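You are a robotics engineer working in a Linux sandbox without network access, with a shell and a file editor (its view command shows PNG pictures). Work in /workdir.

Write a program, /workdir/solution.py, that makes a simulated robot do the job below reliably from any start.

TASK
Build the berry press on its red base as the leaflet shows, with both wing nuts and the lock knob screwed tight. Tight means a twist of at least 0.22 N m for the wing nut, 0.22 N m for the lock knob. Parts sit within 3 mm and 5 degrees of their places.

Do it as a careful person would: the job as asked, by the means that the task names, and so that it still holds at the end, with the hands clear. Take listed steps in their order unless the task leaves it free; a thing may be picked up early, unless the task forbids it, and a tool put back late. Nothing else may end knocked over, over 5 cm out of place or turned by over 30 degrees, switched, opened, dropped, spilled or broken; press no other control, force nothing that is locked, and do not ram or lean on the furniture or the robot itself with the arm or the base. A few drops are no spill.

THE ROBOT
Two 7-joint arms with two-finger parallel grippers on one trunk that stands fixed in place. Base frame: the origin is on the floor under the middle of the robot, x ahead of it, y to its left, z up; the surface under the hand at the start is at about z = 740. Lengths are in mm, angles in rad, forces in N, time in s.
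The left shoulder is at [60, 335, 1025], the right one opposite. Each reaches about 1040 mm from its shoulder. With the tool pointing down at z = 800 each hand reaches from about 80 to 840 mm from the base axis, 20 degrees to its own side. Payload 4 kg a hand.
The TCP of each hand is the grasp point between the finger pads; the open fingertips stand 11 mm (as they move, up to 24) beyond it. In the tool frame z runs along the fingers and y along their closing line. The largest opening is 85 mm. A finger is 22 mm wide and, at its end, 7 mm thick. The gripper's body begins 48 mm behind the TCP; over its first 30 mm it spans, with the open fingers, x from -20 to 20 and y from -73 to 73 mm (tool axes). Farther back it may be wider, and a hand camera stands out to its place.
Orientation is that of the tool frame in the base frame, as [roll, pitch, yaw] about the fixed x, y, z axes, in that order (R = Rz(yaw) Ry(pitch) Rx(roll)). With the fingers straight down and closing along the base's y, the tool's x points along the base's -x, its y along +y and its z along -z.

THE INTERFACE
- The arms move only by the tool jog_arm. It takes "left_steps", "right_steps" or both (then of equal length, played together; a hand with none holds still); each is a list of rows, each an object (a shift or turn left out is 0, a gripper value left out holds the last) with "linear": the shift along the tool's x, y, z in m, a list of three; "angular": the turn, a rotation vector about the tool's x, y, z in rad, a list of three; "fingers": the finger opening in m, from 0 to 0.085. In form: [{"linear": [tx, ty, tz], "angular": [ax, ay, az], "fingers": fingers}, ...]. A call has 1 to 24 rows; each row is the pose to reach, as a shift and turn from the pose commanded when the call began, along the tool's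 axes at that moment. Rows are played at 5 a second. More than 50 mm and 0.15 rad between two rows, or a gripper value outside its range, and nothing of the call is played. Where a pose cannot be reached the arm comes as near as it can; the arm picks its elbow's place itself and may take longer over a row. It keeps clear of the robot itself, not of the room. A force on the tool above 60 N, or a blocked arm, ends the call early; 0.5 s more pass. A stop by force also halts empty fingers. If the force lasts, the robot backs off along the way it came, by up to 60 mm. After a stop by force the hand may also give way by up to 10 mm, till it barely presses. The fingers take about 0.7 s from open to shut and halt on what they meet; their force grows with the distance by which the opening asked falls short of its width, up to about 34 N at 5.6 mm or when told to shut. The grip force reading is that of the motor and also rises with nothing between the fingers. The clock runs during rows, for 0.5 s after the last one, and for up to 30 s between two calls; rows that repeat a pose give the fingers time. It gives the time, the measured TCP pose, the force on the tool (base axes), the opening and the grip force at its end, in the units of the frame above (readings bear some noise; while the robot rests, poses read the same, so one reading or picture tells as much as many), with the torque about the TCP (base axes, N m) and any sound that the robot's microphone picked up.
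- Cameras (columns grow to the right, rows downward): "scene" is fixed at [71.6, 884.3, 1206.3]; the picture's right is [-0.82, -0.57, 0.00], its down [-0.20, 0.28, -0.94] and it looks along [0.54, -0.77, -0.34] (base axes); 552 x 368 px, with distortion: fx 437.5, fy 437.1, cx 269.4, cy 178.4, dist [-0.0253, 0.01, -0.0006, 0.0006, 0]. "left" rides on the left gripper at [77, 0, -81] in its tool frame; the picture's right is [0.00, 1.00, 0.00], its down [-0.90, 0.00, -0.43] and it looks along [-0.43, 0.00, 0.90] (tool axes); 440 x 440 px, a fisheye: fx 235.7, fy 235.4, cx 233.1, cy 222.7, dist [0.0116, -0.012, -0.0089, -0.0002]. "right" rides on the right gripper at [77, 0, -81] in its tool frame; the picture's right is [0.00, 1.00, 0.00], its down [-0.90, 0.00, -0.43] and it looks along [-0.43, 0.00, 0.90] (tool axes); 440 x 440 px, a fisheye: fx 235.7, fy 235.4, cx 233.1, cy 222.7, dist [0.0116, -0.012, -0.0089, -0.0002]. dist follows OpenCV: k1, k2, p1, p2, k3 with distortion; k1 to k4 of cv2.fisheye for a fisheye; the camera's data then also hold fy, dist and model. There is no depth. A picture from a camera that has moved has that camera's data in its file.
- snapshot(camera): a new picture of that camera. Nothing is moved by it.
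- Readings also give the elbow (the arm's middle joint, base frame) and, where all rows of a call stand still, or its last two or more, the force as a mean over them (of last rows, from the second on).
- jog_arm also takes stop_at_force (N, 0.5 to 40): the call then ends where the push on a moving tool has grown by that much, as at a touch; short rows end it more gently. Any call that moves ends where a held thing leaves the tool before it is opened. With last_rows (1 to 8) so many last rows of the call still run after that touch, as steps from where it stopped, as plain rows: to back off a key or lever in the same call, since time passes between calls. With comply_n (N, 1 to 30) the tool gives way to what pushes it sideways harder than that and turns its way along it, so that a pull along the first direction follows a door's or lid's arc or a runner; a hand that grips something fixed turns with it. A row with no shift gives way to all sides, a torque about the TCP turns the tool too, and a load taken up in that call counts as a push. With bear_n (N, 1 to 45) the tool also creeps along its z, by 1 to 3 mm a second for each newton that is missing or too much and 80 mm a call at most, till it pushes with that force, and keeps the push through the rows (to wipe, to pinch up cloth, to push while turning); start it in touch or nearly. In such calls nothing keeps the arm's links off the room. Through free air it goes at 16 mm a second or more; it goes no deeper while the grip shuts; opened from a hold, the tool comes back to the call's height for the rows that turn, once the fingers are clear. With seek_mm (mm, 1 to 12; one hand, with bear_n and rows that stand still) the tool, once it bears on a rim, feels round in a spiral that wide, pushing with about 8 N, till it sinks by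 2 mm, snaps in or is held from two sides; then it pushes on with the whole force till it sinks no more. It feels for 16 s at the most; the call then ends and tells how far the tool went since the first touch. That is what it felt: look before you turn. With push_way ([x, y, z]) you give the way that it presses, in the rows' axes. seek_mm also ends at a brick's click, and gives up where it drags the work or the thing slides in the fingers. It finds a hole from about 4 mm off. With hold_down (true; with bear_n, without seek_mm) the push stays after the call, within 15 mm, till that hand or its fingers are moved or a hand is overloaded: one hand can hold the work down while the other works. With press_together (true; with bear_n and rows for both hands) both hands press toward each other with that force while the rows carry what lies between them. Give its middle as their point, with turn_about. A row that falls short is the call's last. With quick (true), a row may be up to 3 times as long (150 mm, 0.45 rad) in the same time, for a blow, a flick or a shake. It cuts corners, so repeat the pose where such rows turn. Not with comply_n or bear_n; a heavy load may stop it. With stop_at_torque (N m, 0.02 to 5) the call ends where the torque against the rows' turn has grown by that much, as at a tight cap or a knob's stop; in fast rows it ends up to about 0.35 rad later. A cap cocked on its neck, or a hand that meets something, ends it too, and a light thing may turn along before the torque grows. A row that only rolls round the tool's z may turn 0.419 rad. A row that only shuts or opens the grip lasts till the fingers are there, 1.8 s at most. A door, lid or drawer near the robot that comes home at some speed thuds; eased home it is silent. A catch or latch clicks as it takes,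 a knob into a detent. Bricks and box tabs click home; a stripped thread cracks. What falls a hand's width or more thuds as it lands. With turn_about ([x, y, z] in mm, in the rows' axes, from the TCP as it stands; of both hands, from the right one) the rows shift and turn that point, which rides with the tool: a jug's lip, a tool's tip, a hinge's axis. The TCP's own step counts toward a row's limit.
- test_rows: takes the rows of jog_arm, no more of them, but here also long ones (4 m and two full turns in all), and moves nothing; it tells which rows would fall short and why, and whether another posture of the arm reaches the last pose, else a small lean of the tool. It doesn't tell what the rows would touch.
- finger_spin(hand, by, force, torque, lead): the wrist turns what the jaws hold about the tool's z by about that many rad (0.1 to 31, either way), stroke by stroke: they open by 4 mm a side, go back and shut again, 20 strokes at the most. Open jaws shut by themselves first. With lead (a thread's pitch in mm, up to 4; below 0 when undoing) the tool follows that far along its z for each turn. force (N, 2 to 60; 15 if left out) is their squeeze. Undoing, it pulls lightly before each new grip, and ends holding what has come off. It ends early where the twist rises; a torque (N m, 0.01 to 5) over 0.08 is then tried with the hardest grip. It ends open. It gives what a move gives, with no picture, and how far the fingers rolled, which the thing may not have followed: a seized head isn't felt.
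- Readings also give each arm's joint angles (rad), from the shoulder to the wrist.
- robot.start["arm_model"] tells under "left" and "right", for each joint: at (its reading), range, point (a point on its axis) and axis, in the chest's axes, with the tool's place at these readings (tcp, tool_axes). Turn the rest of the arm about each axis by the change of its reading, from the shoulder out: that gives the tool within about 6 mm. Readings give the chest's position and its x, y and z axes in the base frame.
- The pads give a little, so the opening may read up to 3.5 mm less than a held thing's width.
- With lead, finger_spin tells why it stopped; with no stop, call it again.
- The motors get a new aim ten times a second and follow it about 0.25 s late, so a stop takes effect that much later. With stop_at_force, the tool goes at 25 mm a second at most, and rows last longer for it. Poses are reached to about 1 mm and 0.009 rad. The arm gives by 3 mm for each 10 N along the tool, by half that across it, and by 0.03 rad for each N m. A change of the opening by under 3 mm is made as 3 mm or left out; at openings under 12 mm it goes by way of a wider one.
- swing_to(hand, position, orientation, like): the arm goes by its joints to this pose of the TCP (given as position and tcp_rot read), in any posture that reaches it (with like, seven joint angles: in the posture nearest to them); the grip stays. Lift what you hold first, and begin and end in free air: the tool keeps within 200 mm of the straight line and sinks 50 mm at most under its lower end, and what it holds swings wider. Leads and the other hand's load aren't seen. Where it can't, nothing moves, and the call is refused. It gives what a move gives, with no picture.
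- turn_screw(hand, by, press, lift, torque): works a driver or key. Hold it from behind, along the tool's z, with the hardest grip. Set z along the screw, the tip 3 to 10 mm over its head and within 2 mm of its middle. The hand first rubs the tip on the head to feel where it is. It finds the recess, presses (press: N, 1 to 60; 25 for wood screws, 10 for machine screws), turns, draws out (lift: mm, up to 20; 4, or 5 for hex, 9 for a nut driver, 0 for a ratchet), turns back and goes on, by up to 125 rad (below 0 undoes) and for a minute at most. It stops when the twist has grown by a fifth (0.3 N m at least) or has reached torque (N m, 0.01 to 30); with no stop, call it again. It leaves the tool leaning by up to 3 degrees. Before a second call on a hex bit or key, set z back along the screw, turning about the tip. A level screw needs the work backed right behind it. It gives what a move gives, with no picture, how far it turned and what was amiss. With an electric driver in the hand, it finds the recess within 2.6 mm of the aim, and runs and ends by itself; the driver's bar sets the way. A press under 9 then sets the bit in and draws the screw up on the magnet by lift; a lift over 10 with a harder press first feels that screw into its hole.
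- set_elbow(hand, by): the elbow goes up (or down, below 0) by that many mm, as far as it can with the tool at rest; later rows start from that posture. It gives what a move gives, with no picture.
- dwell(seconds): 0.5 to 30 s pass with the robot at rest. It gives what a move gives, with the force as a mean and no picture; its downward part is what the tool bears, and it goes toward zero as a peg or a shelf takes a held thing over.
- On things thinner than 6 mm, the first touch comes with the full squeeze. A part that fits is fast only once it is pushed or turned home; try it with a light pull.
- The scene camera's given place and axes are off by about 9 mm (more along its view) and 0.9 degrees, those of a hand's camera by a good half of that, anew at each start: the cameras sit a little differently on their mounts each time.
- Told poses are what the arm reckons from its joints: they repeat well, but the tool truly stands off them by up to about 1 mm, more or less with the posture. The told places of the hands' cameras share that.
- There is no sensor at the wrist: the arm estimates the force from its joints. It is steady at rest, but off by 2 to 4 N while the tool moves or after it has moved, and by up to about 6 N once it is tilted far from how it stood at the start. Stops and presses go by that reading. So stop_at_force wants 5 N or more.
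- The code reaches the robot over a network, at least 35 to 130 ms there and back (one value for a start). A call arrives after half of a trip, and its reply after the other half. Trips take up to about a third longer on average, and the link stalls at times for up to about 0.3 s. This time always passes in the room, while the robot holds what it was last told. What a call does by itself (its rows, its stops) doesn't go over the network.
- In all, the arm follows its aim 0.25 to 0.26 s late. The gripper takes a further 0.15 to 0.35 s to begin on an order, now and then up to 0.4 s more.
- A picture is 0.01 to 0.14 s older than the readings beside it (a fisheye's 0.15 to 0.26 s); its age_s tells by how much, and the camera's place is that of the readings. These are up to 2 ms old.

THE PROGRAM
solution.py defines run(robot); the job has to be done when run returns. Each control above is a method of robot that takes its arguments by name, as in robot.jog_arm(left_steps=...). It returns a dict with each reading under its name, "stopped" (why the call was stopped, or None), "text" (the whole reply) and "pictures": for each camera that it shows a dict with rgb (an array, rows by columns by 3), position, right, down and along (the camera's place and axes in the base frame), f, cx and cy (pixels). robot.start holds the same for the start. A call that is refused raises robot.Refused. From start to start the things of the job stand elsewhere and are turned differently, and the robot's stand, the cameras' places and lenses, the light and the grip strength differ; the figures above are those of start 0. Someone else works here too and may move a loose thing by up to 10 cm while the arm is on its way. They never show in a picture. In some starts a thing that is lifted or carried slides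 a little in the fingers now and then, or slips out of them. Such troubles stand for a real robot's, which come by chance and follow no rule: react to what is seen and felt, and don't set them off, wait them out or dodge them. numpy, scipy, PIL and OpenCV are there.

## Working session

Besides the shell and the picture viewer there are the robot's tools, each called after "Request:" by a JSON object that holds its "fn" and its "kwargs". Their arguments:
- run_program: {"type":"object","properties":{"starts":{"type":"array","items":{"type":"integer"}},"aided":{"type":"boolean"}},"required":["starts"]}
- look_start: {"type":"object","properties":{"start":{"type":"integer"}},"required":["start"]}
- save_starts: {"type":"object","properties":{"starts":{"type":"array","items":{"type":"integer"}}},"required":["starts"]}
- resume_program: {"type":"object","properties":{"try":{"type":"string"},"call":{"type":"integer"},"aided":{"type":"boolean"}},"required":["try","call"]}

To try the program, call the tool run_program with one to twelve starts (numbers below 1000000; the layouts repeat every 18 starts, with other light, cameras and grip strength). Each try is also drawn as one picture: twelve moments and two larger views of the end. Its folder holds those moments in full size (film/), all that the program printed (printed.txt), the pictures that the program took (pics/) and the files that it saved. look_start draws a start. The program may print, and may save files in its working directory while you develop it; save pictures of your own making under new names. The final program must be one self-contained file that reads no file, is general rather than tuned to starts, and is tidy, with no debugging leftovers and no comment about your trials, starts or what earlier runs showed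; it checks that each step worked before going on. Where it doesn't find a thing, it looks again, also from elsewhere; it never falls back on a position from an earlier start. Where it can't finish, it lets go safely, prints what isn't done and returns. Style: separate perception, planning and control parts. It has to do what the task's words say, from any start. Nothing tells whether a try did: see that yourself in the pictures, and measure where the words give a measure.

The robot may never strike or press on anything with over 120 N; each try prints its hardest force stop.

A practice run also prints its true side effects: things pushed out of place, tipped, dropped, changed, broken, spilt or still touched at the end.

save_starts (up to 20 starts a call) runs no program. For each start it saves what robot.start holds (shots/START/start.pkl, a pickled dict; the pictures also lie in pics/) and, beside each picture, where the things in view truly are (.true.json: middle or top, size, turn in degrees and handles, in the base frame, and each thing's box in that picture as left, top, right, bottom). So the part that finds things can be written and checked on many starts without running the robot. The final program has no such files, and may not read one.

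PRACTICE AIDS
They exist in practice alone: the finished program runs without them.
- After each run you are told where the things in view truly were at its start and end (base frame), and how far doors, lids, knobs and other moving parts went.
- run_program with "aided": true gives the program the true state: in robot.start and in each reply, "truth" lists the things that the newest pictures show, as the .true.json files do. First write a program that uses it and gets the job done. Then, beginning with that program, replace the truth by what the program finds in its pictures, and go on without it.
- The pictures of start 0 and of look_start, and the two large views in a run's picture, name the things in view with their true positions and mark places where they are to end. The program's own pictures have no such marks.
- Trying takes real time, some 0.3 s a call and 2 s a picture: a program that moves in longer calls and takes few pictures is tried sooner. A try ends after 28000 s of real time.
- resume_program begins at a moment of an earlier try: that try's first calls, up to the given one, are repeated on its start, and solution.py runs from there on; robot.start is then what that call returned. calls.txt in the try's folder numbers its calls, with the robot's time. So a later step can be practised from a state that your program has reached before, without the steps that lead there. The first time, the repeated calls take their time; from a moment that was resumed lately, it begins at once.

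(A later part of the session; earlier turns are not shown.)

```bash
cd /workdir; cp -r src /tmp/src_v6; (dev/all.sh dry.py > /tmp/dry.out 2>&1 &); cat dev/x4.py; cat dev/dry.py; cat src/f_job.py
```

```text
D.resume = '/workdir/runs/014_start3012/state_290.pkl'
def plan(job):
    L = []
    with open('/workdir/runs/014_start3012/looks.pkl', 'rb') as f:
        while True:
            try: L.append(pickle.load(f))
            except EOFError: break
    L = [l for l in L if l['call'] <= 335][-1]
    arm = job.arms[0]; arm.parked = False
    fitted = list(job.fitted)
    job.room.things = [next((f for f in fitted if norm(f.pose[:3, 3] - t[1][:3, 3]) < 5), None) or Thing(KINDS[t[0]], t[1]) for t in L['things']]
    arm.load = Load(STAVE, L['load'][1], 12, 22)
    old = Arm.swing
    def swing(s, goal, posture):
        ps, ts = s.chain.arc([s.posture, posture], s.pose, goal)
        a, b = s.pose[:3, 3], goal[:3, 3]; u = unit(b - a); d = ts[:, :3, 3] - a
        off = norm(d - np.clip(d @ u, 0, norm(b - a))[:, None] * u).max(); sink = min(a[2], b[2]) - ts[:, 2, 3].min()
        log('swing', np.round(s.posture, 2).tolist(), np.round(posture, 2).tolist(), a, b, f'off {off:.0f} sink {sink:.0f} stretch {s.chain.stretch(goal):.0f}', 'low', s.chain.low.round(2).tolist())
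        try: return old(s, goal, posture)
        except Mishap:
            if abs(posture - s.posture).max() < 0.1: raise
            mid = (s.posture + posture) / 2
            return swing(s, s.chain.forward(mid[None])[0][0], mid) and swing(s, goal, posture)
    Arm.swing = swing
    try: job.deliver(arm)
    except Mishap: pass
    raise SystemExit
from data import *
import sol,os
from sol import *
cv2.setNumThreads(1); import warnings; warnings.simplefilter('ignore')
VERB=os.environ.get('V')
class Fake:
    class Refused(Exception): pass
    def __init__(s,st):
        s.start=st; s.ch={k:Chain(st,k) for k in SIDES}; s.q={k:s.ch[k].told.copy() for k in SIDES}; s.T={k:s.ch[k].forward(s.q[k][None])[0][0] for k in SIDES}; s.w={k:85 for k in SIDES}; s.t=0; s.hold=0; s.swings=0; s.short=0
    def reply(s):
        r={'stopped':None}
        for k in SIDES:
            r[k+'_position']=s.T[k][:3,3]; r[k+'_tcp_rot']=Rotation.from_matrix(s.T[k][:3,:3]).as_euler('xyz'); r[k+'_joint angles']=s.q[k]; r[k+'_gripper_width']=s.w[k]; r[k+'_contact_force']=r[k+'_moment']=[0,0,0]
        return r
    def jog_arm(s,left_steps=None,right_steps=None,**kw):
        k='left' if left_steps else 'right'; rows=left_steps or right_steps
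        P=[s.T[k]]+[s.T[k]@pose(np.array(r['linear'])*1000,r['angular']) for r in rows]
        for a,b in zip(P,P[1:]): assert norm((a-b)[:3,3])<50 and norm(turn_between(a,b))<.42
        Q=s.ch[k].track(s.q[k],np.array(P))
        if Q is None: s.short+=1; print('   SHORT',P[-1][:3,3],s.q[k])
        else: s.q[k]=Q[-1]; s.T[k]=P[-1]
        if 'fingers' in rows[-1]: s.w[k]=rows[-1]['fingers']*1000 or s.hold
        s.t+=.6+sum(max(.2,norm((a-b)[:3,3])/25*('stop_at_force' in kw)) for a,b in zip(P,P[1:])); return s.reply()
    def swing_to(s,hand,position,orientation,like):
        T=pose(position,Rotation.from_euler('xyz',orientation).as_matrix()); c=s.ch[hand]; q=np.array(like)
        for _ in range(8):
            F,p,a=(x[0] for x in c.forward(q[None])); J=np.hstack([np.cross(a,F[:3,3]-p)/1000,a]).T; q=q+J.T@np.linalg.solve(J@J.T+1e-4*np.eye(6),np.r_[(T-F)[:3,3]/1000,turn_between(F,T)])
        s.t+=1+abs(q-s.q[hand]).max()/.35; s.q[hand]=q; s.T[hand]=T; s.swings+=1; return s.reply()
    def dwell(s,seconds): s.t+=seconds; return s.reply()
    def snapshot(s,camera): return {'pictures':{camera:None}}
Arm.look=lambda s:None
Job.confirm=lambda *a:np.eye(4)
Job.check_load=lambda *a:None
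Job.find_on_thread=lambda *a:8
Job.measure_press=lambda s,arm,view,kind:s.the(SEATS[kind].on).pose
Job.check_seated=lambda s,arm,t:None
sol.log=lambda *a:None; sol.vs=lambda *a:''; sol.fit_on_thread=lambda k,T,*a:Thing(k,T)
class D: reply={'text':''}
sol.D=D
obt=Room.best_twist
def bt(s,thing,*a):
    w=obt(s,thing,*a); s.log.append(f'TW{w and w.arm.side[0]}{w and tilt(w.tool)}'); return w
Room.best_twist=bt
owo=Room.way_to_the_open
def wo(s,*a): s.log.append('OPEN'); return owo(s,*a)
Room.way_to_the_open=wo
osh=Job.shove
def sh(s,p):
    s.log.append(f'SHOVE{p.thing.kind.name[-4:]}{p.thing.middle[:2].round()}{p.moves[-1][:2,3].round()}t{tilt(p.tool)}'); osh(s,p); t=Thing(p.thing.kind,p.end); s.room.things.append(t)
Job.shove=sh
oi=Mishap.__init__
def mi(s,m): CUR[0].log.append('!'+m[:22].replace(' ','_')); oi(s,m)
Mishap.__init__=mi; CUR=[0]
Lookout.search=Lookout.views_of=lambda *a:[]
def tilt(T): return round(np.degrees(np.arccos(np.clip(-T[2,2],-1,1))))
of=Job.fetch
def fetch(s,p):
    p.arm.robot.hold=p.width;  s.log.append(f'{p.thing.kind.name[-5:]}:{p.arm.side[0]}{tilt(p.tool)}/w{p.width:.0f}/c{p.cost:.1f}'+(f'/moves{len(p.moves)}:{norm((p.moves[-1]@p.tool-p.tool)[:2,3]):.0f}' if p.moves[-1][:2,3].any() else '')); of(s,p)
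Job.fetch=fetch
orl=Job.release
def rel(s,arm):
    s.log[-1]+=f'>{tilt(arm.pose)}'+('T' if arm.carried.pose[2,3]<775 or arm.load.kind is STAVE and norm((arm.carried.pose-s.the(BASE).pose)[:2,3])>70 else ''); return orl(s,arm)
Job.release=rel
def once(f,static):
    def g(*a):
        next(f(*a)); yield 6, True
    return staticmethod(g) if static else g
Job.fork_strokes=once(Job.fork_strokes,False); Job.grip_strokes=once(Job.grip_strokes,True)
def go(n):
    t0=time.process_time(); R=Fake(start(n)); J=Job(R); J.log=J.room.log=[]; CUR[0]=J; table,W=world(n)
    J.room.floor=TABLE_Z+235; shots=J.lookout.tour([(*x,365) for x in J.lookout.STATIONS]); J.room.floor=TABLE_Z; ts=R.t
    J.room.table.pose=table; J.room.things=W; V=survey(n)[1]
    for t in W: t.views=nearest_views(V,t.middle); settle(t,J.room.without(t))
    try:
        for kind in PARTS:
            for _ in range(sum(t.kind is kind for t in W)): J.fit(kind)
    except Stuck as e: J.log.append('STUCK '+str(e))
    J.withdraw()
    print(n,'shots',len(shots),f'survey {ts:.0f}s total {R.t:.0f}s cpu {time.process_time()-t0:.0f} swings',R.swings,'short',R.short,' '.join(J.log),flush=True)
if __name__=='__main__':
    for n in map(int,sys.argv[1:]): go(n)


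# ======================================================================================
# Control: taking parts up, putting them in, and screwing them tight
# ======================================================================================

NUT_TWIST, KNOB_TWIST = 0.35, 0.24
LEAST_TURNS, MOST_TURNS = 4.5, 10


class Stuck(Exception):
    """The job cannot go on."""


class Fitter:
    """The hands' skills. Each checks its outcome and raises Mishap where that is not as it should be."""

    def __init__(self, robot):
        self.crew = Crew(robot)
        self.room, self.arms = self.crew.room, self.crew.arms
        self.lookout = Lookout(self.crew)
        self.fitted = self.lookout.fixed
        self.tight, self.turns, self.lost_at = [], collections.Counter(), None

    def the(self, kind):
        return next((thing for thing in self.room.things if thing.kind is kind), None)

    def free_seats(self, kind):
        """The free seats for a kind of part, and a cost that has the far ones filled first."""
        seats = seats_of(kind, self.the(SEATS[kind].on))
        taken = [thing.pose[:3, 3] for thing in self.fitted if thing.kind is kind]
        seats = np.array([seat for seat in seats if all(norm(seat[:2, 3] - at[:2]) > 20 for at in taken)])
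        return seats, (norm(seats[:, :2, 3]).max() - norm(seats[:, :2, 3])) / 200

    def lose(self, thing):
        self.room.things = self.room.without(thing)
        self.lost_at = thing.middle

    def confirm(self, arm, thing):
        """Fit a thing anew from where the hand is; tells how it has to be moved to match."""
        fresh = refit(thing, [arm.look()], self.room.without(thing))
        if fresh.score < 0.28:
            self.lose(thing)
            self.lookout.doubted.append(thing)
            raise Mishap(f'the {thing.kind.name} is not where it was')
        change = fresh.pose @ inverse(thing.pose)
        thing.pose, thing.views = fresh.pose, fresh.views
        return change

    def approach(self, way, closed):
        """Bring the fingers round or behind a thing, as it is seen from close by."""
        arm, thing = way.arm, way.thing
        end = way.moves[-1] @ way.tool
        self.crew.travel(arm, backed(way.tool, STAND_OFF), way.posture, [way.tool, end, shifted(end, LIFT * Z)], way.opening)
        self.room.failures.append(way.tool)
        change = self.confirm(arm, thing)
        self.room.failures.pop()
        tool = shifted(way.tool, carry(change, thing.middle) - thing.middle) if thing.kind.round or not closed else change @ way.tool
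        if self.room.hand_gap(np.array([tool, tool]), [way.width, way.opening], [thing]).min() < -0.5:
            raise Mishap(f'the {thing.kind.name} needs another grasp')
        arm.go(backed(tool, 45))
        arm.go(backed(tool, 6), stop_at_force=12) and arm.go(tool, 3, stop_at_force=12)
        self.lose(thing)
        if norm((arm.pose - tool)[:3, 3]) > 3:
            self.room.failures.append(way.tool)
            raise Mishap(f'something is in the way at the {thing.kind.name}')
        return tool

    def shove(self, way):
        """Push a thing along the table, and find it again."""
        arm, slide = way.arm, way.moves[-1][:3, 3]
        self.approach(way, False)
        self.room.shoved_from.append(way.thing.middle)
        arm.go(shifted(arm.pose, slide), 10, stop_at_force=14)
        arm.go(shifted(arm.pose, 6 * Z - 6 * unit(slide)), 8)
        self.room.failures.append(way.tool)
        self.lost_at = carry(way.end, way.thing.kind.middle)
        self.recover()

    def fetch(self, pick):
        """Take a thing up and see how it lies in the hand."""
        arm, thing = pick.arm, pick.thing
        level = laid_level(thing)[1] < 0.5
        tool, sink = self.approach(pick, True), Z * 0
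        if thing.kind is NUT and abs(thing.pose[2, 0]) > 0.2:  # one of its wings lies on the table
            sink = Z * (TABLE_Z - 0.7 - carry(tool, lattice([-11, 11], [0], [fingertip(pick.width)]))[:, 2].min())
            arm.go(shifted(tool, sink))
        arm.grip(0)
        if abs(arm.width - pick.width) > 3.5:
            self.room.failures.append(pick.tool)
            arm.grip(pick.opening)
            raise Mishap(f'the grasp of the {thing.kind.name} failed')
        arm.load = Load(thing.kind, inverse(shifted(pick.tool, sink)) @ pick.body, pick.width, pick.opening)
        free = pick.moves[-1] @ arm.pose
        path = stepped([arm.pose, *pick.moves @ arm.pose, shifted(free, 12 * Z)], 5, TURN / 2)
        if not (arm.play(path, stop_at_force=25) and arm.go(shifted(free, LIFT * Z), 25)):
            arm.rest(1)
            if arm.holds:
                self.room.failures.append(pick.tool)
                arm.grip(pick.opening)
                arm.load = None
            raise Mishap(f'the {thing.kind.name} did not come up')
        self.check_load(arm, arm.look(), 1.2 if level else 2.5)
        self.lost_at = None

    def check_load(self, arm, view, doubt=0.4):
        """Measure how the held thing lies in the hand."""
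        load = arm.load
        if not arm.holds:
            raise Mishap(f'the {load.kind.name} has slipped out')
        pinch = carry(arm.pose, Z * (fingertip(load.width) - 7))
        thing = fit_in_hand(load.kind, arm.carried.pose, arm.pose, pinch, view, self.room.things, doubt)
        if thing.support > 0.3:
            load.held = inverse(arm.pose) @ thing.pose

    def release(self, arm):
        """Let go, and draw the hand back; gives the thing as it was left."""
        thing, opening = arm.carried, arm.load.opening
        arm.load = None
        arm.grip(opening)
        self.room.things.append(thing)
        arm.go(backed(arm.pose, 24), 8, stop_at_force=15)
        arm.go(backed(arm.pose, STAND_OFF - 24))
        return thing

    def set_down(self, arm):
        """Put the held thing on a free spot of the table."""
        load = arm.load
        for drop in (0, 5, 15):
            places, costs, rise = self.room.spots(load.kind, self.the(BASE).middle, drop)
            ways = self.room.ways(load.kind, places, costs, load.grasp, rise, [arm])
            if ways:
                break
        else:
            raise Mishap(f'there is no place for the {load.kind.name}')
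        way = ways[0]
        self.crew.travel(arm, shifted(way.tool, 25 * Z), way.posture, [way.tool, backed(way.tool, STAND_OFF)])
        self.check_load(arm, arm.look())
        tool = way.body @ inverse(load.held)
        arm.go(shifted(tool, 8 * Z), 15, stop_at_force=9) and arm.go(shifted(tool, -0.3 * Z), 1.5, stop_at_force=6)
        thing = self.release(arm)
        thing.pose = laid_level(Thing(thing.kind, way.body))[0]
        self.confirm(arm, thing)
        return thing

    def measure_press(self, arm, view, kind):
        """Fit anew the part of the press that this kind of part goes on; gives its pose as this arm now has it."""
        carrier = self.the(SEATS[kind].on)
        others = self.room.without(carrier, kind is NUT and self.the(CROSSBAR)) + ([arm.carried] if arm.load else [])
        fresh = fit_standing(FRAME if kind is NUT else carrier.kind, carrier.pose, [view], others)
        if fresh.support < 0.35 and not self.fitted:
            self.set_down(arm)
            self.lose(carrier)
            raise Mishap('the base is not where it was')
        if fresh.support < 0.3:
            return carrier.pose
        level = aimed(np.r_[fresh.pose[:2, 3], carrier.pose[2, 3]], Z, fresh.pose[:3, 0])
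        change = level @ inverse(carrier.pose)
        for thing in [self.the(BASE), *self.fitted]:
            thing.pose = change @ thing.pose
        return fresh.pose

    def deliver(self, arm):
        """Bring the held part to a seat and put it in; tells whether there was a way to."""
        load, kind = arm.load, arm.load.kind
        seat, carrier = SEATS[kind], self.the(SEATS[kind].on)
        places, costs, rise = seat.places(*self.free_seats(kind))
        ways = self.room.ways(kind, places, costs, load.grasp, rise, [arm])
        if not ways or ways.cost[0] > 1.5 * HOPELESS:
            return False
        way = ways[0]
        release = (carry(way.body, kind.middle) - carry(carrier.pose, kind.middle))[2] - seat.height
        home = inverse(carrier.pose) @ shifted(way.body, -Z * release)
        hover = shifted(way.tool, Z * (seat.clear - release))
        self.crew.travel(arm, hover, way.posture, [way.tool, backed(way.tool, STAND_OFF)])
        if seat.clear > seat.entry + HOVER:
            self.check_load(arm, arm.look())
            arm.go(shifted(carrier.pose @ home, Z * (seat.entry + HOVER)) @ inverse(load.held), stop_at_force=9)
        if not any(self.insert(arm, home, release, radius) for radius in (4, 6, 8)):
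            self.room.failures.append(way.tool)
            raise Mishap(f'the {kind.name} does not go in')
        thing = self.release(arm)
        thing.pose = carrier.pose @ home
        self.check_seated(arm, thing)
        self.fitted.append(thing)
        return True

    def insert(self, arm, home, release, radius):
        """One try at lowering the load into its seat, feeling round so far; it is lifted out again if that fails.
        Tells whether the hand is done with it: it is down, or it has slipped out and may have dropped in."""
        load, seat = arm.load, SEATS[arm.load.kind]
        view = arm.look()
        if not arm.holds:
            return True
        self.check_load(arm, view)
        goal = self.measure_press(arm, view, load.kind) @ home

        def tool_at(height):
            return shifted(goal, Z * height) @ inverse(load.held)

        def height():
            return (arm.carried.pose - goal)[2, 3]

        arm.go(tool_at(seat.entry + 7), 8)
        if arm.go(tool_at(max(seat.entry - 6, release)), 2, stop_at_force=10) and height() > release + 1:
            arm.go(tool_at(release), 4, stop_at_force=10)
        if height() > release + 1.5 and arm.holds:
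            arm.seek(radius)
        view = arm.look()
        if not arm.holds:
            return True
        self.check_load(arm, view)
        foot = carry(arm.carried.pose, load.kind.corners)
        foot = foot[foot[:, 2] < foot[:, 2].min() + 3.5].mean(0)
        if height() < release + 2 and (load.kind is not STAVE or norm((foot - goal[:3, 3])[:2]) < 6):
            return True
        arm.go(shifted(arm.pose, Z * (seat.entry + HOVER - height())), 10)
        return False

    def check_seated(self, arm, thing):
        """See that a part sits where it should, from more sides if the first look leaves a doubt."""
        views, others = [arm.look()], self.room.without(thing)
        for more in (2, 0):
            fresh = fit_on_seat(thing.kind, thing.pose, views, others)
            if fresh.support > 0.42 and (fresh.shown > 0.5 or not more) and misfit(thing.kind, fresh.pose, thing.pose) < 1:
                return fresh
            views += self.lookout.around(thing.middle, 230, more, [thing])
        if fresh.support > 0.42:
            thing.pose, thing.views = fresh.pose, views
        else:
            self.lose(thing)
        raise Mishap(f'the {thing.kind.name} is not seated')

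    def find_on_thread(self, arm, thing, top, doubt):
        """See how far a nut or knob is down from where it was put on. In doubt, it is lost if it does not show there."""
        views, others = [arm.look()], self.room.without(thing)
        for more in (2 * doubt, 0):
            fresh = fit_on_thread(thing.kind, top, TWISTS[thing.kind].sink, views, others)
            if fresh.score > 0.45 and norm((fresh.pose - top)[:2, 3]) < 6:
                thing.pose = aimed(np.r_[top[:2, 3], fresh.pose[2, 3]], Z, fresh.pose[:3, 0])
                return (top - thing.pose)[2, 3]
            views += self.lookout.around(thing.middle, 200, more, [thing])
        if doubt:
            self.fitted.remove(thing)
            self.lose(thing)
            raise Mishap(f'the {thing.kind.name} is not on its stud')
        return 0

    def screw(self, thing):
        """Screw a nut or knob down its stud till it is tight, and see that it is down."""
        kind, twist, seat = thing.kind, TWISTS[thing.kind], SEATS[thing.kind]
        carrier = self.the(seat.on)
        top = inverse(carrier.pose) @ min(seats_of(kind, carrier), key=lambda T: norm((T - thing.pose)[:3, 3]))
        centre = top[:3, 3] + Z * (twist.centre - twist.sink)
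        way = self.room.best_twist(thing, carry(carrier.pose, centre), twist)
        if way is None:
            self.room.failures.clear()
            raise Mishap(f'the {kind.name} is out of reach')
        arm, place = way.arm, inverse(carrier.pose) @ way.tool
        onward = twist.rehearsal(way.tool, carry(carrier.pose, centre))[:-1]
        self.crew.travel(arm, backed(way.tool, 45), way.posture, onward, twist.opening)
        view = arm.look()
        there = self.measure_press(arm, view, kind)
        if twist.fork:
            wings = fit_on_thread(kind, there @ top, twist.sink, [view], self.room.without(thing)).pose[:3, 0]
            strokes = self.fork_strokes(arm, there @ place, wings, twist)
        else:
            strokes = self.grip_strokes(arm, there @ place, carry(there, centre), twist)
        tight = False
        for turns, tight in strokes:
            self.turns[thing] += turns
            if tight:
                break
        arm.go(backed(arm.pose, 45 + (arm.pose - there @ place)[:3, 3] @ arm.pose[:3, 2]), 15)
        doubt = not tight or self.turns[thing] < LEAST_TURNS
        down = self.find_on_thread(arm, thing, carrier.pose @ top, doubt)
        if not tight or doubt and down < twist.sink / 2:
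            self.room.failures.append(way.tool)
            raise Mishap(f'the {kind.name} is not screwed home')
        self.tight.append(thing)

    def fork_strokes(self, arm, tool, wings, twist):
        """Run a wing nut down with the open fingers as a fork; yields each stroke's turns, and whether the nut is tight."""
        window, play = twist.window, 0.72

        def angle():
            return turn_between(tool, arm.pose) @ tool[:3, 2]

        wings = np.arctan2(wings @ tool[:3, 1], wings @ tool[:3, 0])
        for _ in range(2 * MOST_TURNS):
            start = (wings + window + 0.05) % np.pi - window - 0.05
            down = tool @ pose(turn=Z * start)
            arm.roll(start - angle())
            arm.go(backed(down, 36), fingers=twist.opening)
            if not arm.go(down, 10, stop_at_force=12):
                return
            for _ in range(4):
                if angle() > window - 0.04 or arm.roll(window - angle(), 0.17, stop_at_torque=0.36):
                    break
                arm.go(tool @ pose(turn=Z * (angle() - 0.45)), fingers=twist.opening)
                if self.wrench(arm, twist.opening):
                    yield (angle() - start) / (2 * np.pi), True
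                arm.go(tool @ pose(turn=Z * angle()), fingers=twist.opening)
            wings = angle() - play
            arm.go(tool @ pose(turn=Z * (angle() - 0.3)))
            arm.go(backed(arm.pose, 36))
            yield max(wings - start, 0) / (2 * np.pi), False

    @staticmethod
    def wrench(arm, opening):
        """Pinch a wing nut's hub and turn against its wings in small steps; tells whether it is tight.
        Its twist is the torque that goes when the fingers open."""
        arm.grip(0)
        moment, width = arm.moment[2], arm.width
        for _ in range(12):
            arm.jog([pose(turn=Z * 0.07)] * 2)
            if arm.moment[2] - moment > 1.7 * NUT_TWIST or arm.width > width + 2.5:
                break
        loaded = arm.moment[2]
        arm.grip(opening + 9)
        return loaded - arm.moment[2] > NUT_TWIST

    @staticmethod
    def grip_strokes(arm, tool, centre, twist):
        """Turn the knob down till the pads slip on it; yields each stroke's turns, and whether the knob is tight.
        Its twist is the torque that goes when the fingers open."""
        stroke = [twist.turned(tool, centre, angle) for angle in np.linspace(-twist.window, twist.window, 16)]
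        felt, at = [], arm.go(tool, 10, stop_at_force=12) and arm.play(stroke[7::-1])
        for _ in np.arange(0, MOST_TURNS, twist.window / np.pi) if at else ():
            arm.grip(0)
            gripped = abs(arm.width - grasps_of(KNOB).widths[0]) < 3.5 and arm.jog(inverse(stroke[0]) @ stroke[1:], stop_at_torque=1.2)
            loaded = arm.moment[2]
            arm.grip(twist.opening)
            felt = felt[-2:] + [loaded - arm.moment[2]]
            yield gripped * twist.window / np.pi, len(felt) == 3 and min(felt) > 0.6 * KNOB_TWIST and np.mean(felt) > KNOB_TWIST
            if not (gripped and arm.jog(inverse(stroke[-1]) @ stroke[-2::-1])):
                return
            if norm((arm.pose - stroke[0])[:3, 3]) > 1.5:
                arm.go(stroke[0])

    def recover(self):
        """Bring the hands into free air after a mishap, and look for what was lost."""
        for arm in self.arms:
            if arm.load:
                arm.rest(1)
            if arm.load and not arm.holds:
                self.lost_at, arm.load = arm.carried.middle, None
            if not arm.parked and not arm.load and self.lost_at is not None and arm.pose[2, 3] < TABLE_Z + 150:
                arm.go(backed(arm.pose, 20), 8, stop_at_force=20) and arm.go(backed(arm.pose, 45))
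        if self.lost_at is not None and not any(arm.load for arm in self.arms):
            spot, self.lost_at = self.lost_at, None
            self.lookout.search_near(spot)


# ======================================================================================
# The job
# ======================================================================================

MOVES_PER_PART, SEARCH_ROUNDS = 24, 3


class Job(Fitter):
    """Builds the press part by part, in the leaflet's order."""

    def __init__(self, robot):
        super().__init__(robot)
        self.handy = []

    def wanting(self, kind):
        """How many parts of a kind are not yet in place, or not yet tight."""
        return STOCK[kind] - sum(thing.kind is kind for thing in (self.tight if kind in TWISTS else self.fitted))

    def loose(self, *kinds):
        """The loose parts of some kinds, the most urgent first."""
        return sorted((thing for thing in self.room.without(*self.fitted) if thing.kind in kinds), key=self.urgency, reverse=True)

    def urgency(self, thing):
        """Parts near the base and parts on top of others are best taken first."""
        top = carry(thing.pose, thing.kind.corners)[:, 2].max() - TABLE_Z
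        return 4 * ramp(norm((thing.middle - self.the(BASE).pose[:3, 3])[:2]), 230, 140) + ramp(top, 14, 60)

    def choose(self, kind):
        """The best pick of a part of this kind: straight to a seat if that can be done, else to a free spot."""
        seats, costs = self.free_seats(kind)
        targets = [SEATS[kind].places(seats, costs), self.room.spots(kind, self.the(BASE).middle)]
        best = None
        for thing in self.loose(kind):
            bonus = self.urgency(thing)
            for direct, places in zip((True, False), targets):
                if best is None or best.cost + bonus > (3 if direct else 4.5):
                    pick = self.room.best_pick(thing, *places)
                    if pick:
                        pick.direct = direct
                        pick.cost += -bonus if direct else 1.5 + 4 * (max((thing.pose @ twin)[2, 2] for twin in kind.twins) > 0.95) - min(places[1]) - bonus
                        best = pick if best is None or pick.cost < best.cost else best
        return best

    def clear_ground(self):
        """Move a part that the growing press would hem in; tells whether there was one to move."""
        hemmed = []
        for thing in self.loose(*PARTS):
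            if thing not in self.handy:
                (hemmed if self.room.hemmed_in(thing, self.the(BASE)) else self.handy).append(thing)
        for thing in hemmed:
            pick = self.room.best_pick(thing, *self.room.spots(thing.kind, self.the(BASE).middle))
            if pick:
                self.fetch(pick)
                self.handy.append(self.set_down(pick.arm))
                return True
        return self.dislodge(hemmed)

    def dislodge(self, things):
        """Pull one of the things out from under others, or else push one to a better place; tells whether that could be done."""
        pull = next(filter(None, map(self.room.best_pull, things)), None)
        shove = None if pull else next(filter(None, map(self.room.best_shove, things)), None)
        if pull:
            self.fetch(pull)
            self.handy.append(self.set_down(pull.arm))
        elif shove:
            self.shove(shove)
        return bool(pull or shove)

    def search(self, kind):
        for _ in range(SEARCH_ROUNDS):
            wanted = self.lookout.missing[kind]
            self.lookout.search_everywhere(kind)
            if self.lookout.missing.get(kind, 0) < wanted or self.loose(kind):
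                return
        raise Stuck(f'a {kind.name} is nowhere to be seen')

    def take(self, kind):
        """Take up a part of this kind; where none can be taken, dislodge one, or look for them anew."""
        pick = self.choose(kind)
        if pick and pick.cost < 2 * HOPELESS:
            self.fetch(pick)
            if not pick.direct:
                self.set_down(pick.arm)
        elif not self.dislodge(self.loose(kind)):
            self.room.failures.clear()
            if kind in self.lookout.missing:
                self.search(kind)
            for thing in self.loose(kind)[:1]:
                self.lookout.search_near(thing.middle)

    def advance(self, kind, clearing):
        """Make one move toward having a part of this kind in place."""
        arm = next((arm for arm in self.arms if arm.load), None)
        slack = [thing for thing in self.fitted if thing.kind in TWISTS and thing not in self.tight]
        if self.the(BASE) is None:
            self.search(BASE)
        elif arm:
            if arm.load.kind is not kind or not self.deliver(arm):
                self.set_down(arm)
        elif slack:
            self.screw(slack[0])
        elif not (clearing and self.clear_ground()):
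            self.take(kind)

    def fit(self, kind):
        """Put one more part of a kind in its place."""
        wanting = self.wanting(kind)
        for move in range(MOVES_PER_PART):
            try:
                self.advance(kind, clearing=len(self.fitted) < 2 and move < 8)
            except Mishap:
                self.recover()
            if self.wanting(kind) < wanting:
                return
        raise Stuck(f'a {kind.name} could not be fitted')

    def build(self):
        self.lookout.first_survey()
        for kind in PARTS:
            while self.wanting(kind):
                self.fit(kind)

    def withdraw(self):
        """Put down what is still held, and bring the hands clear."""
        for arm in self.arms:
            for _ in range(4):
                try:
                    if arm.load:
                        self.set_down(arm)
                    self.crew.park(arm)
                except Mishap:
                    self.recover()


def run(robot):
    cv2.setNumThreads(1)
    job = Job(robot)
    try:
        job.build()
    except Stuck as reason:
        print(f'Stopped: {reason}. Not done:', ', '.join(f'{job.wanting(kind)} x {kind.name}' for kind in PARTS if job.wanting(kind)))
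    job.withdraw()
```

```bash
cd /workdir; cat src/d_planning.py | head -420
```

```text
# ======================================================================================
# Planning: arm postures, grasps, free room, and routes
# ======================================================================================

SIDES = ('left', 'right')
UPPER_ARM, FOREARM, WRIST_TO_TCP, LONGEST_REACH = 420.8, 314.4, 309.5, 723.0
SWIVELS = np.array([0.0, 0.45, -0.45, 0.9, -0.9])
STEP, TURN, ROLL = 43.0, 0.128, 0.39
STAND_OFF, LIFT, HOVER = 75.0, 60.0, 14.0
TRAVEL_HEIGHTS = (0, 110, 190, 260, 320, 380)
HOPELESS = 9.0


def skew(v):
    return np.cross(np.eye(3), v)


def zyz_angles(R):
    """Both sets of angles that give R as turns about z, y and z."""
    first = np.stack([np.arctan2(R[..., 1, 2], R[..., 0, 2]), np.arccos(np.clip(R[..., 2, 2], -1, 1)),
                      np.arctan2(R[..., 2, 1], -R[..., 2, 0])], -1)
    return first, first * [1, -1, 1] + np.where(first > 0, -np.pi, np.pi) * [1, 0, 1]


class Chain:
    """An arm's kinematics."""

    def __init__(self, start, side):
        model = start['arm_model'][side]
        chest = pose(start['chest position'], np.array(start['chest axes'], float).T)
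        self.told, (self.low, self.high) = np.array(model['at']), np.array(model['range']).T
        self.points, self.axes = carry(chest, model['point']), unit(model['axis']) @ chest[:3, :3].T
        self.tool = chest @ aimed(model['tcp'], model['tool_axes'][2], np.array(model['tool_axes'][0]))
        tool, points, axes = (part[0] for part in self.forward(np.zeros((1, 7))))
        self.shoulder, self.upright_tool = points[1], tool[:3, :3]
        self.signs = np.sign([axis @ (Y if k % 2 else Z) for k, axis in enumerate(axes)])

    def forward(self, postures):
        """Tool poses, and points on the joints' axes with those axes."""
        turn = postures - self.told
        T = np.tile(np.eye(4), (len(postures), 1, 1))
        points, axes = np.zeros((2, len(postures), 7, 3))
        for k, (point, axis) in enumerate(zip(self.points, self.axes)):
            points[:, k], axes[:, k] = T[:, :3, :3] @ point + T[:, :3, 3], T[:, :3, :3] @ axis
            K, angle = skew(axis), turn[:, k, None, None]
            T[:, :3, :3] = T[:, :3, :3] @ (np.eye(3) + np.sin(angle) * K + (1 - np.cos(angle)) * (K @ K))
            T[:, :3, 3] = points[:, k] - T[:, :3, :3] @ point
        return T @ self.tool, points, axes

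    def stretch(self, tools):
        return norm(backed(tools, WRIST_TO_TCP)[..., :3, 3] - self.shoulder)

    def postures(self, tools):
        """For each tool pose, a posture per elbow swivel and wrist side, and its strain (inf: out of reach)."""
        line = (backed(tools, WRIST_TO_TCP)[:, :3, 3] - self.shoulder)[:, None]
        far, u = norm(line), unit(line)
        bend = np.arccos(np.clip((far ** 2 - UPPER_ARM ** 2 - FOREARM ** 2) / (2 * UPPER_ARM * FOREARM), -1, 1))
        lift = np.arctan2(FOREARM * np.sin(bend), UPPER_ARM + FOREARM * np.cos(bend))[..., None]
        up = unit(Z - u * u[..., 2:])
        out = up * np.cos(SWIVELS)[:, None] + np.cross(u, up) * np.sin(SWIVELS)[:, None]
        across = np.cross(out, u)

        def frame(angle):
            return np.stack([u * np.sin(angle) - out * np.cos(angle), across, u * np.cos(angle) + out * np.sin(angle)], -1)

        one, other = zyz_angles(frame(lift))
        shoulder = np.where(abs(one[..., 2:]) < abs(other[..., 2:]), one, other)
        arm = np.concatenate([shoulder, np.broadcast_to(bend[..., None], shoulder.shape[:2] + (1,))], -1)
        wrists = zyz_angles(frame(lift - bend[..., None]).swapaxes(-1, -2) @ (tools[:, None, :3, :3] @ self.upright_tool.T))
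        q = np.concatenate([np.concatenate([arm, wrist], -1) for wrist in wrists], 1) * self.signs
        room = np.minimum(q - self.low, self.high - q)
        strain = (ramp(room, 0.5, 0.1) ** 2).sum(-1) * 0.6 + ramp(far, 670, LONGEST_REACH) ** 2 + np.tile(SWIVELS, 2) ** 2
        return q, np.where((room.min(-1) > 0.1) & (far < LONGEST_REACH), strain + 0.15 * abs(q[..., 4]), np.inf)

    def slack(self, postures):
        """How far the joints stay from their limits."""
        return np.minimum(postures - self.low, self.high - postures).min()

    def elbows(self, postures):
        pan, lean = (postures * self.signs).T[:2]
        return self.shoulder + UPPER_ARM * np.column_stack([np.sin(lean) * np.cos(pan), np.sin(lean) * np.sin(pan), np.cos(lean)])

    def nearer(self, posture, tool, share=1.0):
        """The posture after one least step toward a tool pose, and how far off it was before."""
        T, points, axes = (part[0] for part in self.forward(posture[None]))
        error = np.r_[(tool - T)[:3, 3] / 1000, turn_between(T, tool)]
        J = np.hstack([np.cross(axes, T[:3, 3] - points) / 1000, axes]).T
        return posture + share * J.T @ np.linalg.solve(J @ J.T + 1e-5 * np.eye(6), error), norm(error)

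    def arc(self, vias, start, goal):
        """Postures and tool poses from start to goal when all joints turn evenly from via to via."""
        spent = np.r_[0, np.cumsum(abs(np.diff(vias, axis=0)).max(1) + 1e-6)]
        share = np.linspace(0, 1, int(spent[-1] / 0.06) + 3)
        postures = np.column_stack([np.interp(share * spent[-1], spent, joint) for joint in np.transpose(vias)])
        tools = self.forward(postures)[0]
        tools = shifted(tools, np.outer(1 - share, (start - tools[0])[:3, 3]) + np.outer(share, (goal - tools[-1])[:3, 3]))
        return postures, np.concatenate([[start], tools[1:-1], [goal]])

    def track(self, posture, tools):
        """The postures that the arm takes as it follows tool poses, or None where it would fall short."""
        path = [posture]
        for tool in self.forward(posture[None])[0] @ inverse(tools[0]) @ tools[1:]:
            for share in (0.5, 1, 1):
                posture, error = self.nearer(posture, tool, share)
            if error > 0.01 or self.slack(posture) < 0.04 or posture[3] < 0.25 or abs(posture - path[-1]).max() > 0.6:
                return None
            path.append(posture)

    def arm_balls(self, postures):
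        """Middles of balls that hold the upper arm and the forearm."""
        _, points, _ = self.forward(postures)
        shoulder, elbow, wrist = points[:, 1:2], points[:, 3:4], points[:, 5:6]
        share = np.linspace(0, 1, 6)[:, None]
        return np.concatenate([shoulder + (elbow - shoulder) * share[2:], elbow + (wrist - elbow) * share[1:]], 1)


ARM_RADIUS = 56.0


@functools.lru_cache(maxsize=None)
def gripper_balls(width):
    """Balls (middle, radius) that fill the hand, in the tool frame."""
    y, tip = width / 2, fingertip(width)
    groups = [(lattice([-11, -5.5, 0, 5.5, 11], [y, y + 7], [tip]), 0), (lattice([-11, 11], [y, y + 7], tip - np.arange(4, 25, 4)), 0),
              (lattice([-7.5, -2.5, 2.5, 7.5], [y + 3.5], tip - np.arange(3.5, 36, 6)), 3.5),
              (lattice([-3, 3], [y + 8.5], tip - np.arange(11, 42, 7)), 5)]
    for a, b, half in finger_links(width):
        groups.append(([[x, *spot] for x in (7 - half, half - 7) for spot in np.linspace(a, b, 4)], 8))
    groups += [(np.array(points) * [1, -1, 1], radius) for points, radius in groups]
    groups += [(lattice([0], [-9, 9], [-63]), 15), (lattice([0], [-20, 20], [-80]), 24),
               (lattice([0], [0], np.arange(-112, -250, -26)), 44), (lattice([0], [0], [-275, -310]), 52),
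               (lattice([-40], [0], [-95, -112]), 22), ([[82, 0, -97]], 24), ([[62, 0, -110], [45, 0, -120]], 15),
               (lattice([56], [-25, 0, 25], [-155]), 26)]
    return np.vstack([np.column_stack([points, np.full(len(points), radius)]) for points, radius in groups])


class Grasps:
    """Tool poses in a thing's frame, with the width that is held, the opening round it and a cost."""

    def __init__(self, poses, widths, openings, costs):
        self.poses, self.widths, self.openings, self.costs = map(np.array, (poses, widths, openings, costs))

    def drawn_back(self, by):
        return Grasps(backed(self.poses, by), self.widths, self.openings, self.costs + 0.6 * by)

    def only(self, rows):
        return Grasps(self.poses[rows], self.widths[rows], self.openings[rows], self.costs[rows])


def pinches(kind, spots, closing, ahead, width, tilts, depths, plays=(12,), wanted_area=120, cost=0.0):
    """Grasps that close along an axis on spots of a thing; tilts (degrees) turn the fingers about that axis,
    depths say how far the tips pass the spot, plays how much wider the fingers come."""
    tip = fingertip(width)
    pad = lattice(np.arange(-9.75, 10, 1.5), [width / 2 - 0.9], tip - np.arange(1.25, 30, 1.5))
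    rows = []
    for spot, tilt, depth in itertools.product(spots, np.radians(tilts), depths):
        z = Rotation.from_rotvec(closing * tilt).apply(ahead)
        for side in (1, -1):
            G = aimed(spot + z * (depth - tip), z, np.cross(side * closing, z))
            area = min((kind.shape.gap(carry(G, pad * [1, s, 1]), 0, 1) < 0).sum() * 2.25 for s in (1, -1))
            for play in plays if area > 0.4 * wanted_area else ():
                balls = gripper_balls(width + play)
                points = np.vstack([carry(backed(G, back), balls[:, :3]) for back in (0, 12)])
                if kind.shape.gap(points, np.tile(balls[:, 3], 2), 2).min() > 1.5:
                    rows.append((G, width, width + play, cost + 3 * ramp(area, wanted_area, 0) ** 2 * 2 + ramp(play, 14, 0)))
    return rows


def in_sight(points, width):
    """Which points, given in the tool frame, the hand's camera sees."""
    return (unit(points - CAMERA[:3, 3]) @ CAMERA[:3, 2] > 0.66) & ~gripper_shape(width).hides(points, CAMERA[:3, 3])


@functools.lru_cache(maxsize=None)
def grasps_of(kind):
    """The grasps on a kind of thing, leaving out those that its symmetry repeats."""
    def upright(rows, tilt_cost):
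        return [(G, width, opening, cost + tilt_cost * np.arccos(np.clip(-G[2, 2], -1, 1))) for G, width, opening, cost in rows]

    few, many = [0, -12, 12, -24, 24, -36, 36], [0, 12, 24, 36, 48, 60, 75, 90]
    if kind is STAVE:
        rows = (pinches(kind, [Z * 55], Y, -Z, 36, range(0, 40, 10), (6, 9, 14), (7, 14))
                + pinches(kind, [Z * 46], X, -Z, 12, range(0, 90, 10), (8, 14), (10,), 240)
                + pinches(kind, [Z * 0, Z * 25], X, -Z, 12, (60, 90), (8,), (10,), 240))
        for tilt in (20, 30, 38, 45, 52, 60, 70, 80, 90):
            corner = 11 * heading(np.radians(tilt))
            spots = [X * (corner[0] - 4.2) + Z * (corner[1] + lowest) for lowest in (46, 42, 37, 31, 24, 10, -11)]
            rows += pinches(kind, spots, Y, -Z, 36, [tilt], [0], (7, 14))
        foot = lattice([-6, 6], [-18, 18], [-50, -65, -80])
        rows = [(G, width, opening, cost + 1.5 * (1 - in_sight(carry(inverse(G), foot), width).mean())
                 + 2 * ramp(norm((G @ CAMERA)[:2, 3]), 70, 20)) for G, width, opening, cost in rows]
    elif kind is HOOP:
        rows = upright(pinches(kind, [X * 62.8 + Z * 21], X, -Z, 19, few, (6, 8), (12,), 12), 1)
    elif kind is SLEEVE:
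        rows = upright(pinches(kind, [X * 44.2 + Z * 121], X, -Z, 4.6, few + [-50, 50, -65, 65], (5, 8), (12,), 30), 1)
    elif kind is PLUNGER:
        rows = upright(pinches(kind, [Z * 116], X, -Z, 31, many, (6, 12), (8, 16), 90), 1)
    elif kind is CROSSBAR:
        rows = upright(pinches(kind, [Z * 78], X, -Z, 10, many[:5], (4, 6.5), (16,), 110)
                       + pinches(kind, [Z * 78], Y, -Z, 10, many[:5], (4, 6.5), (16,), 110, cost=0.6)
                       + pinches(kind, [Z * 53.5], X, -Z, 14, (90,), (5, 9), (18,), 100, cost=1.5)
                       + pinches(kind, [Z * 45], X, -Z, 24, (90,), (6, 9), (12,), 40, cost=0.8)
                       + pinches(kind, [Z * 46], X, -Z, 24, (80,), (6, 9), (12,), 40, cost=0.8), 1)
    elif kind is NUT:
        rows = upright(pinches(kind, [Z * 20.5], X, -Z, 43.6, (0, 12, 24, 156, 168, 180), (7, 10), (10,), 4), 1)
        for lean in (0, 8, -8, 16, -16, 25, -25, 35):
            spot = Y * (8.5 - 11 * abs(np.sin(np.radians(lean)))) + Z * (20.5 - 5 * np.sign(lean))
            level = pinches(kind, [spot], X, -Z, 43.6, [90 - lean], [0], (10,), 4, cost=abs(lean) / 5)
            rolls = () if lean else (NUT_ROLL, -NUT_ROLL)
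            rows += level + [(pose(turn=Z * roll) @ G, 42, 54, cost + 1) for G, _, _, cost in level for roll in rolls]
    elif kind is HANDLE:
        rolls = [Rotation.from_rotvec(X * roll).apply([Y, -Z]) for roll in (1.25, np.pi / 2, np.pi - 1.25)]
        rows = upright(pinches(kind, [Z * 9.25], Y, -Z, 23, many[:5], (2, 5, 7), (14,), 200)
                       + pinches(kind, [Z * 9.25], Z, -Y, 18.5, many[:3], (5, 8), (14,), 200), 1)
        rows += [row for y, z in rolls for row in pinches(kind, [X * 27 + Z * 9.25], y, z, 7.6, (0, 20), (7, 9), (10,), 40, cost=2)]
    else:
        rows = upright(pinches(kind, [Z * 19], X, -Z, 29, many + [110, 135, 160, 180], (4, 7), (14,), 50), 1)
        rows += pinches(kind, [Z * 15.5], X, -Z, 29, (118, 125, 132), (3, 5), (14,), 25, cost=3)
        rows = [(G, width, opening, cost + 2 * ramp(unit((G @ CAMERA)[:3, 3])[2], 0.8, 0.9)) for G, width, opening, cost in rows]
    return Grasps(*zip(*rows))


def turns_of(kind):
    """The turns of a thing in itself that leave it as good for a grasp or a seat."""
    return np.array([pose(turn=Z * k * np.pi / 12) @ twin for k in range(24 if kind.round else 1) for twin in kind.twins])


class Seat:
    """Where a part goes: `on` what, how high over that thing's origin, how far above this it first
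    meets the press (`entry`) and is clear of it all round, and where the hand may let go (the first is best)."""

    def __init__(self, on, height, entry, releases, clear=None):
        self.on, self.height, self.entry, self.releases = on, height, entry, releases
        self.clear = clear or entry + HOVER

    def places(self, seats, costs):
        """The poses in which to let go over these seats, their costs, and the rise from there to the hover."""
        places = np.concatenate([shifted(seats, Z * release) for release in self.releases])
        return places, np.concatenate([costs + k for k in range(len(self.releases))]), self.clear - self.releases[0]


SEATS = {STAVE: Seat(BASE, 97.5, 23, (13, 15.5), 128), HOOP: Seat(BASE, 136, 19, (7, 10)), SLEEVE: Seat(BASE, 40, 119, (5, 9)),
         PLUNGER: Seat(BASE, 40, 125, (1,)), CROSSBAR: Seat(BASE, BAR_HEIGHT, 28, (1,)), NUT: Seat(BASE, 213.75, 4.25, (0.5,)),
         HANDLE: Seat(CROSSBAR, 70, 29, (1,)), KNOB: Seat(CROSSBAR, 95.5, 3.5, (0.5,))}
PARTS = list(SEATS)


def seats_of(kind, carrier):
    if kind is STAVE:
        spots = [pose(turn=Z * k * np.pi / 4) @ pose(X * SLOT_RADIUS) for k in range(8)]
    elif kind is NUT:
        spots = [pose(X * x, Z * k * np.pi / 8) for x in (POST_X, -POST_X) for k in range(8)]
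    else:
        spots = [np.eye(4)]
    return shifted(carrier.pose @ np.array(spots), Z * SEATS[kind].height)


class Twist:
    """How a nut or knob is turned: how far it sinks, the height of its centre when it is down, the fingers' opening,
    how far their tips may pass that centre, the hand's possible rolls, and half a stroke.
    A fork turns about the tool's axis and is lifted between strokes; a grip turns about the thread's."""

    def __init__(self, sink, centre, opening, depths, rolls, window, fork):
        self.sink, self.centre, self.opening = sink, centre, opening
        self.depths, self.rolls, self.window, self.fork = depths, rolls, window, fork

    def turned(self, tool, centre, angle):
        return turned(tool, angle * (tool[:3, 2] if self.fork else -Z), centre)

    def rehearsal(self, tool, centre):
        """Poses that stand for all that the hand does."""
        there = [self.turned(tool, centre, angle) for angle in np.linspace(-self.window, self.window, 13)]
        back = [backed(T, 36 * self.fork) for T in there]
        return np.array(there[6:] + back[::-1] + there[:7] + [backed(tool, 45)])


TWISTS = {NUT: Twist(8.25, 15, 25, (7.5, 5, 2.5), np.arange(8) * np.pi / 4, 1.95, True),
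          KNOB: Twist(7, 23, 40, (13, 10), (0, np.pi), 0.9, False)}


def pushed(thing, contact, way, runs):
    """The poses of a thing that a fingertip pushes along the table, without slipping, by these runs."""
    T, poses = thing.pose, []
    spread = 0.7 * norm((carry(T, thing.kind.corners) - thing.middle)[:, :2]).max()
    for done, run in zip([0, *runs], runs):
        finger = contact + way * done
        lever = (finger - carry(T, thing.kind.middle)) * [1, 1, 0]
        spin = np.cross(lever, way) * (run - done) / (spread ** 2 + lever @ lever)
        T = shifted(turned(T, spin, finger), way * (run - done))
        poses.append(T)
    return np.array(poses)


class Ways:
    """A table of ways to have a hand at a thing; each column is an array."""

    def __init__(self, **columns):
        self.__dict__.update(columns)

    def __len__(self):
        return len(self.cost)

    def __bool__(self):
        return np.size(self.cost) > 0

    def __getitem__(self, rows):
        return Ways(**{name: column[rows] for name, column in self.__dict__.items()})

    def cheapest_first(self):
        return self[np.argsort(self.cost)[:np.isfinite(self.cost).sum()]]


class Room:
    """What is known of the room: the table, the things on it, the walls round it, and the arms."""

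    def __init__(self, table, arms):
        self.table, self.arms, self.things = table, arms, []
        self.floor, self.failures, self.shoved_from = TABLE_Z, [], []
        self.homes = {arm: self.parking(arm.chain) for arm in arms}

    def parking(self, chain):
        """A pose and posture in which an arm waits, as far out to its side as the walls allow."""
        for ahead, out in ((130, 210), (190, 150), (230, 70), (240, 0)):
            home = aimed(chain.shoulder + [ahead, out * np.sign(chain.shoulder[1]), 70], -Z, X)
            if self.hand_gap(home[None], 85, cap=60)[0] > 50:
                break
        return home, chain.postures(home[None])[0][0, 0]

    def without(self, *things):
        return [thing for thing in self.things if thing not in things]

    def gap(self, points, radii, skip=(), cap=8.0):
        """Free room round each of several sets of balls (the last two axes of `points` are one set).
        The table's height is known so well that the room over it counts double."""
        flat = points.reshape(-1, 3)
        radii = np.broadcast_to(radii, points.shape[:-1]).ravel()
        x, y, _ = carry(inverse(self.table.pose), flat).T
        beside = np.maximum(abs(x) - TABLE_HALF[0], abs(y) - TABLE_HALF[1])
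        walls = np.minimum(TABLE_HALF[0] - x, np.minimum(TABLE_HALF[1] + y, TABLE_HALF[1] + 200 - y))
        gaps = np.minimum(np.minimum(np.maximum(2 * (flat[:, 2] - self.floor) - radii, beside), walls) - radii, cap)
        for thing in self.without(*skip):
            gaps = np.minimum(gaps, thing.gap(flat, radii, cap))
        return gaps.reshape(points.shape[:-1]).min(-1)

    def hand_gap(self, tools, widths, skip=(), cap=8.0):
        gaps, widths = np.zeros(len(tools)), np.broadcast_to(widths, len(tools))
        for width in np.unique(widths):
            balls, rows = gripper_balls(width), np.nonzero(widths == width)[0]
            for part in np.array_split(rows, len(rows) // 400 + 1):
                gaps[part] = self.gap(carry(tools[part], balls[:, :3]), balls[:, 3], skip, cap)
        return gaps

    def arm_gap(self, arm, postures, tools, parked=False):
        """Free room round an arm's links, and between the arm with its hand and the rest of the robot,
        the other arm being where it is, or else parked."""
        other = self.arms[1 - self.arms.index(arm)]
        tool, posture = self.homes[other] if parked else (other.pose, other.posture)
        hand = np.array([[0, 0, -z] for z in (20, 90, 160, 230)] + [[60, 0, -115]])
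        mine = arm.chain.arm_balls(postures)
        theirs = np.vstack([other.chain.arm_balls(posture[None])[0], carry(tool, hand),
                            np.linspace(arm.chain.shoulder, other.chain.shoulder, 8)[1:] - Z * 150])
        apart = norm(np.concatenate([mine, carry(tools, hand)], 1)[:, :, None] - theirs).min((1, 2))
        return np.minimum(self.gap(mine, ARM_RADIUS, cap=60), apart - 2 * ARM_RADIUS - 15)

    def reachable(self, arm, tools, detours=()):
        """The easiest posture at each tool pose from which the arm can also go to its detours, and its strain."""
        postures, strains, choice = np.zeros((len(tools), 7)), np.full(len(tools), np.inf), np.zeros(len(tools), int)
        rows = np.nonzero(np.max([arm.chain.stretch(T) for T in (tools, *detours)], axis=0) < LONGEST_REACH)[0]
        if len(rows):
            q, strain = arm.chain.postures(tools[rows])
            for T in detours:
                there, more = arm.chain.postures(T[rows])
                strain = np.where(abs(there - q).max(-1) < 1.2, np.maximum(strain, more), np.inf)
            fine = np.nonzero(np.isfinite(strain))
            wall = carry(inverse(self.table.pose), arm.chain.elbows(q[fine]))[:, 1] + TABLE_HALF[1]
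            strain[fine] += np.where(wall > ARM_RADIUS + 25, ramp(wall, 170, 80), np.inf)
            best = strain.argmin(1)
            postures[rows], strains[rows] = q[np.arange(len(q)), best], strain.min(1)
            choice[rows] = best
        for T in (tools, *detours[:1]):
            rows = np.nonzero(np.isfinite(strains))[0]
            if len(rows):
                there = arm.chain.postures(T[rows])[0][np.arange(len(rows)), choice[rows]]
                gap = self.arm_gap(arm, there, T[rows], parked=True)
                strains[rows] += np.where(gap > 20, ramp(gap, 60, 20), np.inf)
        for failure in self.failures:
            strains += 3 * ramp(norm(tools[:, :3, 3] - failure[:3, 3]), 40, 15) * ramp(norm(norm((tools - failure)[:, :3, :3])), 0.7, 0.2)
        return postures, strains

    def ways(self, kind, places, costs, grasps, *demands, **more):
        """All free ways to hold a thing at some places, cheapest first."""
        turns = turns_of(kind)
        place, turn, grasp = np.indices((len(places), len(turns), len(grasps.poses))).reshape(3, -1)
        body = (places[:, None] @ turns)[place, turn]
        tool = body @ grasps.poses[grasp]
        low = carry(tool, [[0, 0, -112], [82, 0, -97]])[..., 2] - [44, 24]
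        cost = grasps.costs[grasp] / 2 + np.array(costs)[place] + np.arccos(np.clip(-tool[:, 2, 2], -1, 1)) ** 2
        ways = Ways(place=place, grasp=grasp, body=body, tool=tool, cost=cost,
                    width=grasps.widths[grasp], opening=grasps.openings[grasp])
        return self.free(ways[(tool[:, 2, 2] < 0.1) & (low.min(1) > TABLE_Z)], *demands, **more)

    def free(self, ways, rise, arms, skip=(), slide=np.zeros(3), margin=1.0):
        """Those ways that an arm reaches and in which the hand touches nothing, be it open and drawing back,
        or shut, sliding and rising; cheapest first."""
        found = []
        for arm in arms:
            posture, strain = self.reachable(arm, ways.tool, [backed(ways.tool, STAND_OFF), shifted(ways.tool, slide + rise * Z)])
            found.append(dict(ways.__dict__, arm=np.full(len(ways), arm), posture=posture,
                              cost=ways.cost + strain + 0.3 * arm.parked))
        ways = Ways(**{name: np.concatenate([part[name] for part in found]) for name in found[0]}).cheapest_first()
        moves = [(0, Z * 0), (None, Z * 0), (25, Z * 0), (50, Z * 0), (STAND_OFF, Z * 0), (None, slide + Z * 18), (None, slide + Z * 40)]
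        moves += [(None, slide * share) for share in (0.5, 1) if slide.any()]
        for back, shift in moves:
            if len(ways):
                tools = shifted(backed(ways.tool, back or 0), shift)
                gap = self.hand_gap(tools, ways.width if back is None else ways.opening, skip)
                ways.cost = ways.cost + np.where(gap > (2.5 if back else margin), 0.7 * ramp(gap, 6, 1) ** 2, np.inf)
```

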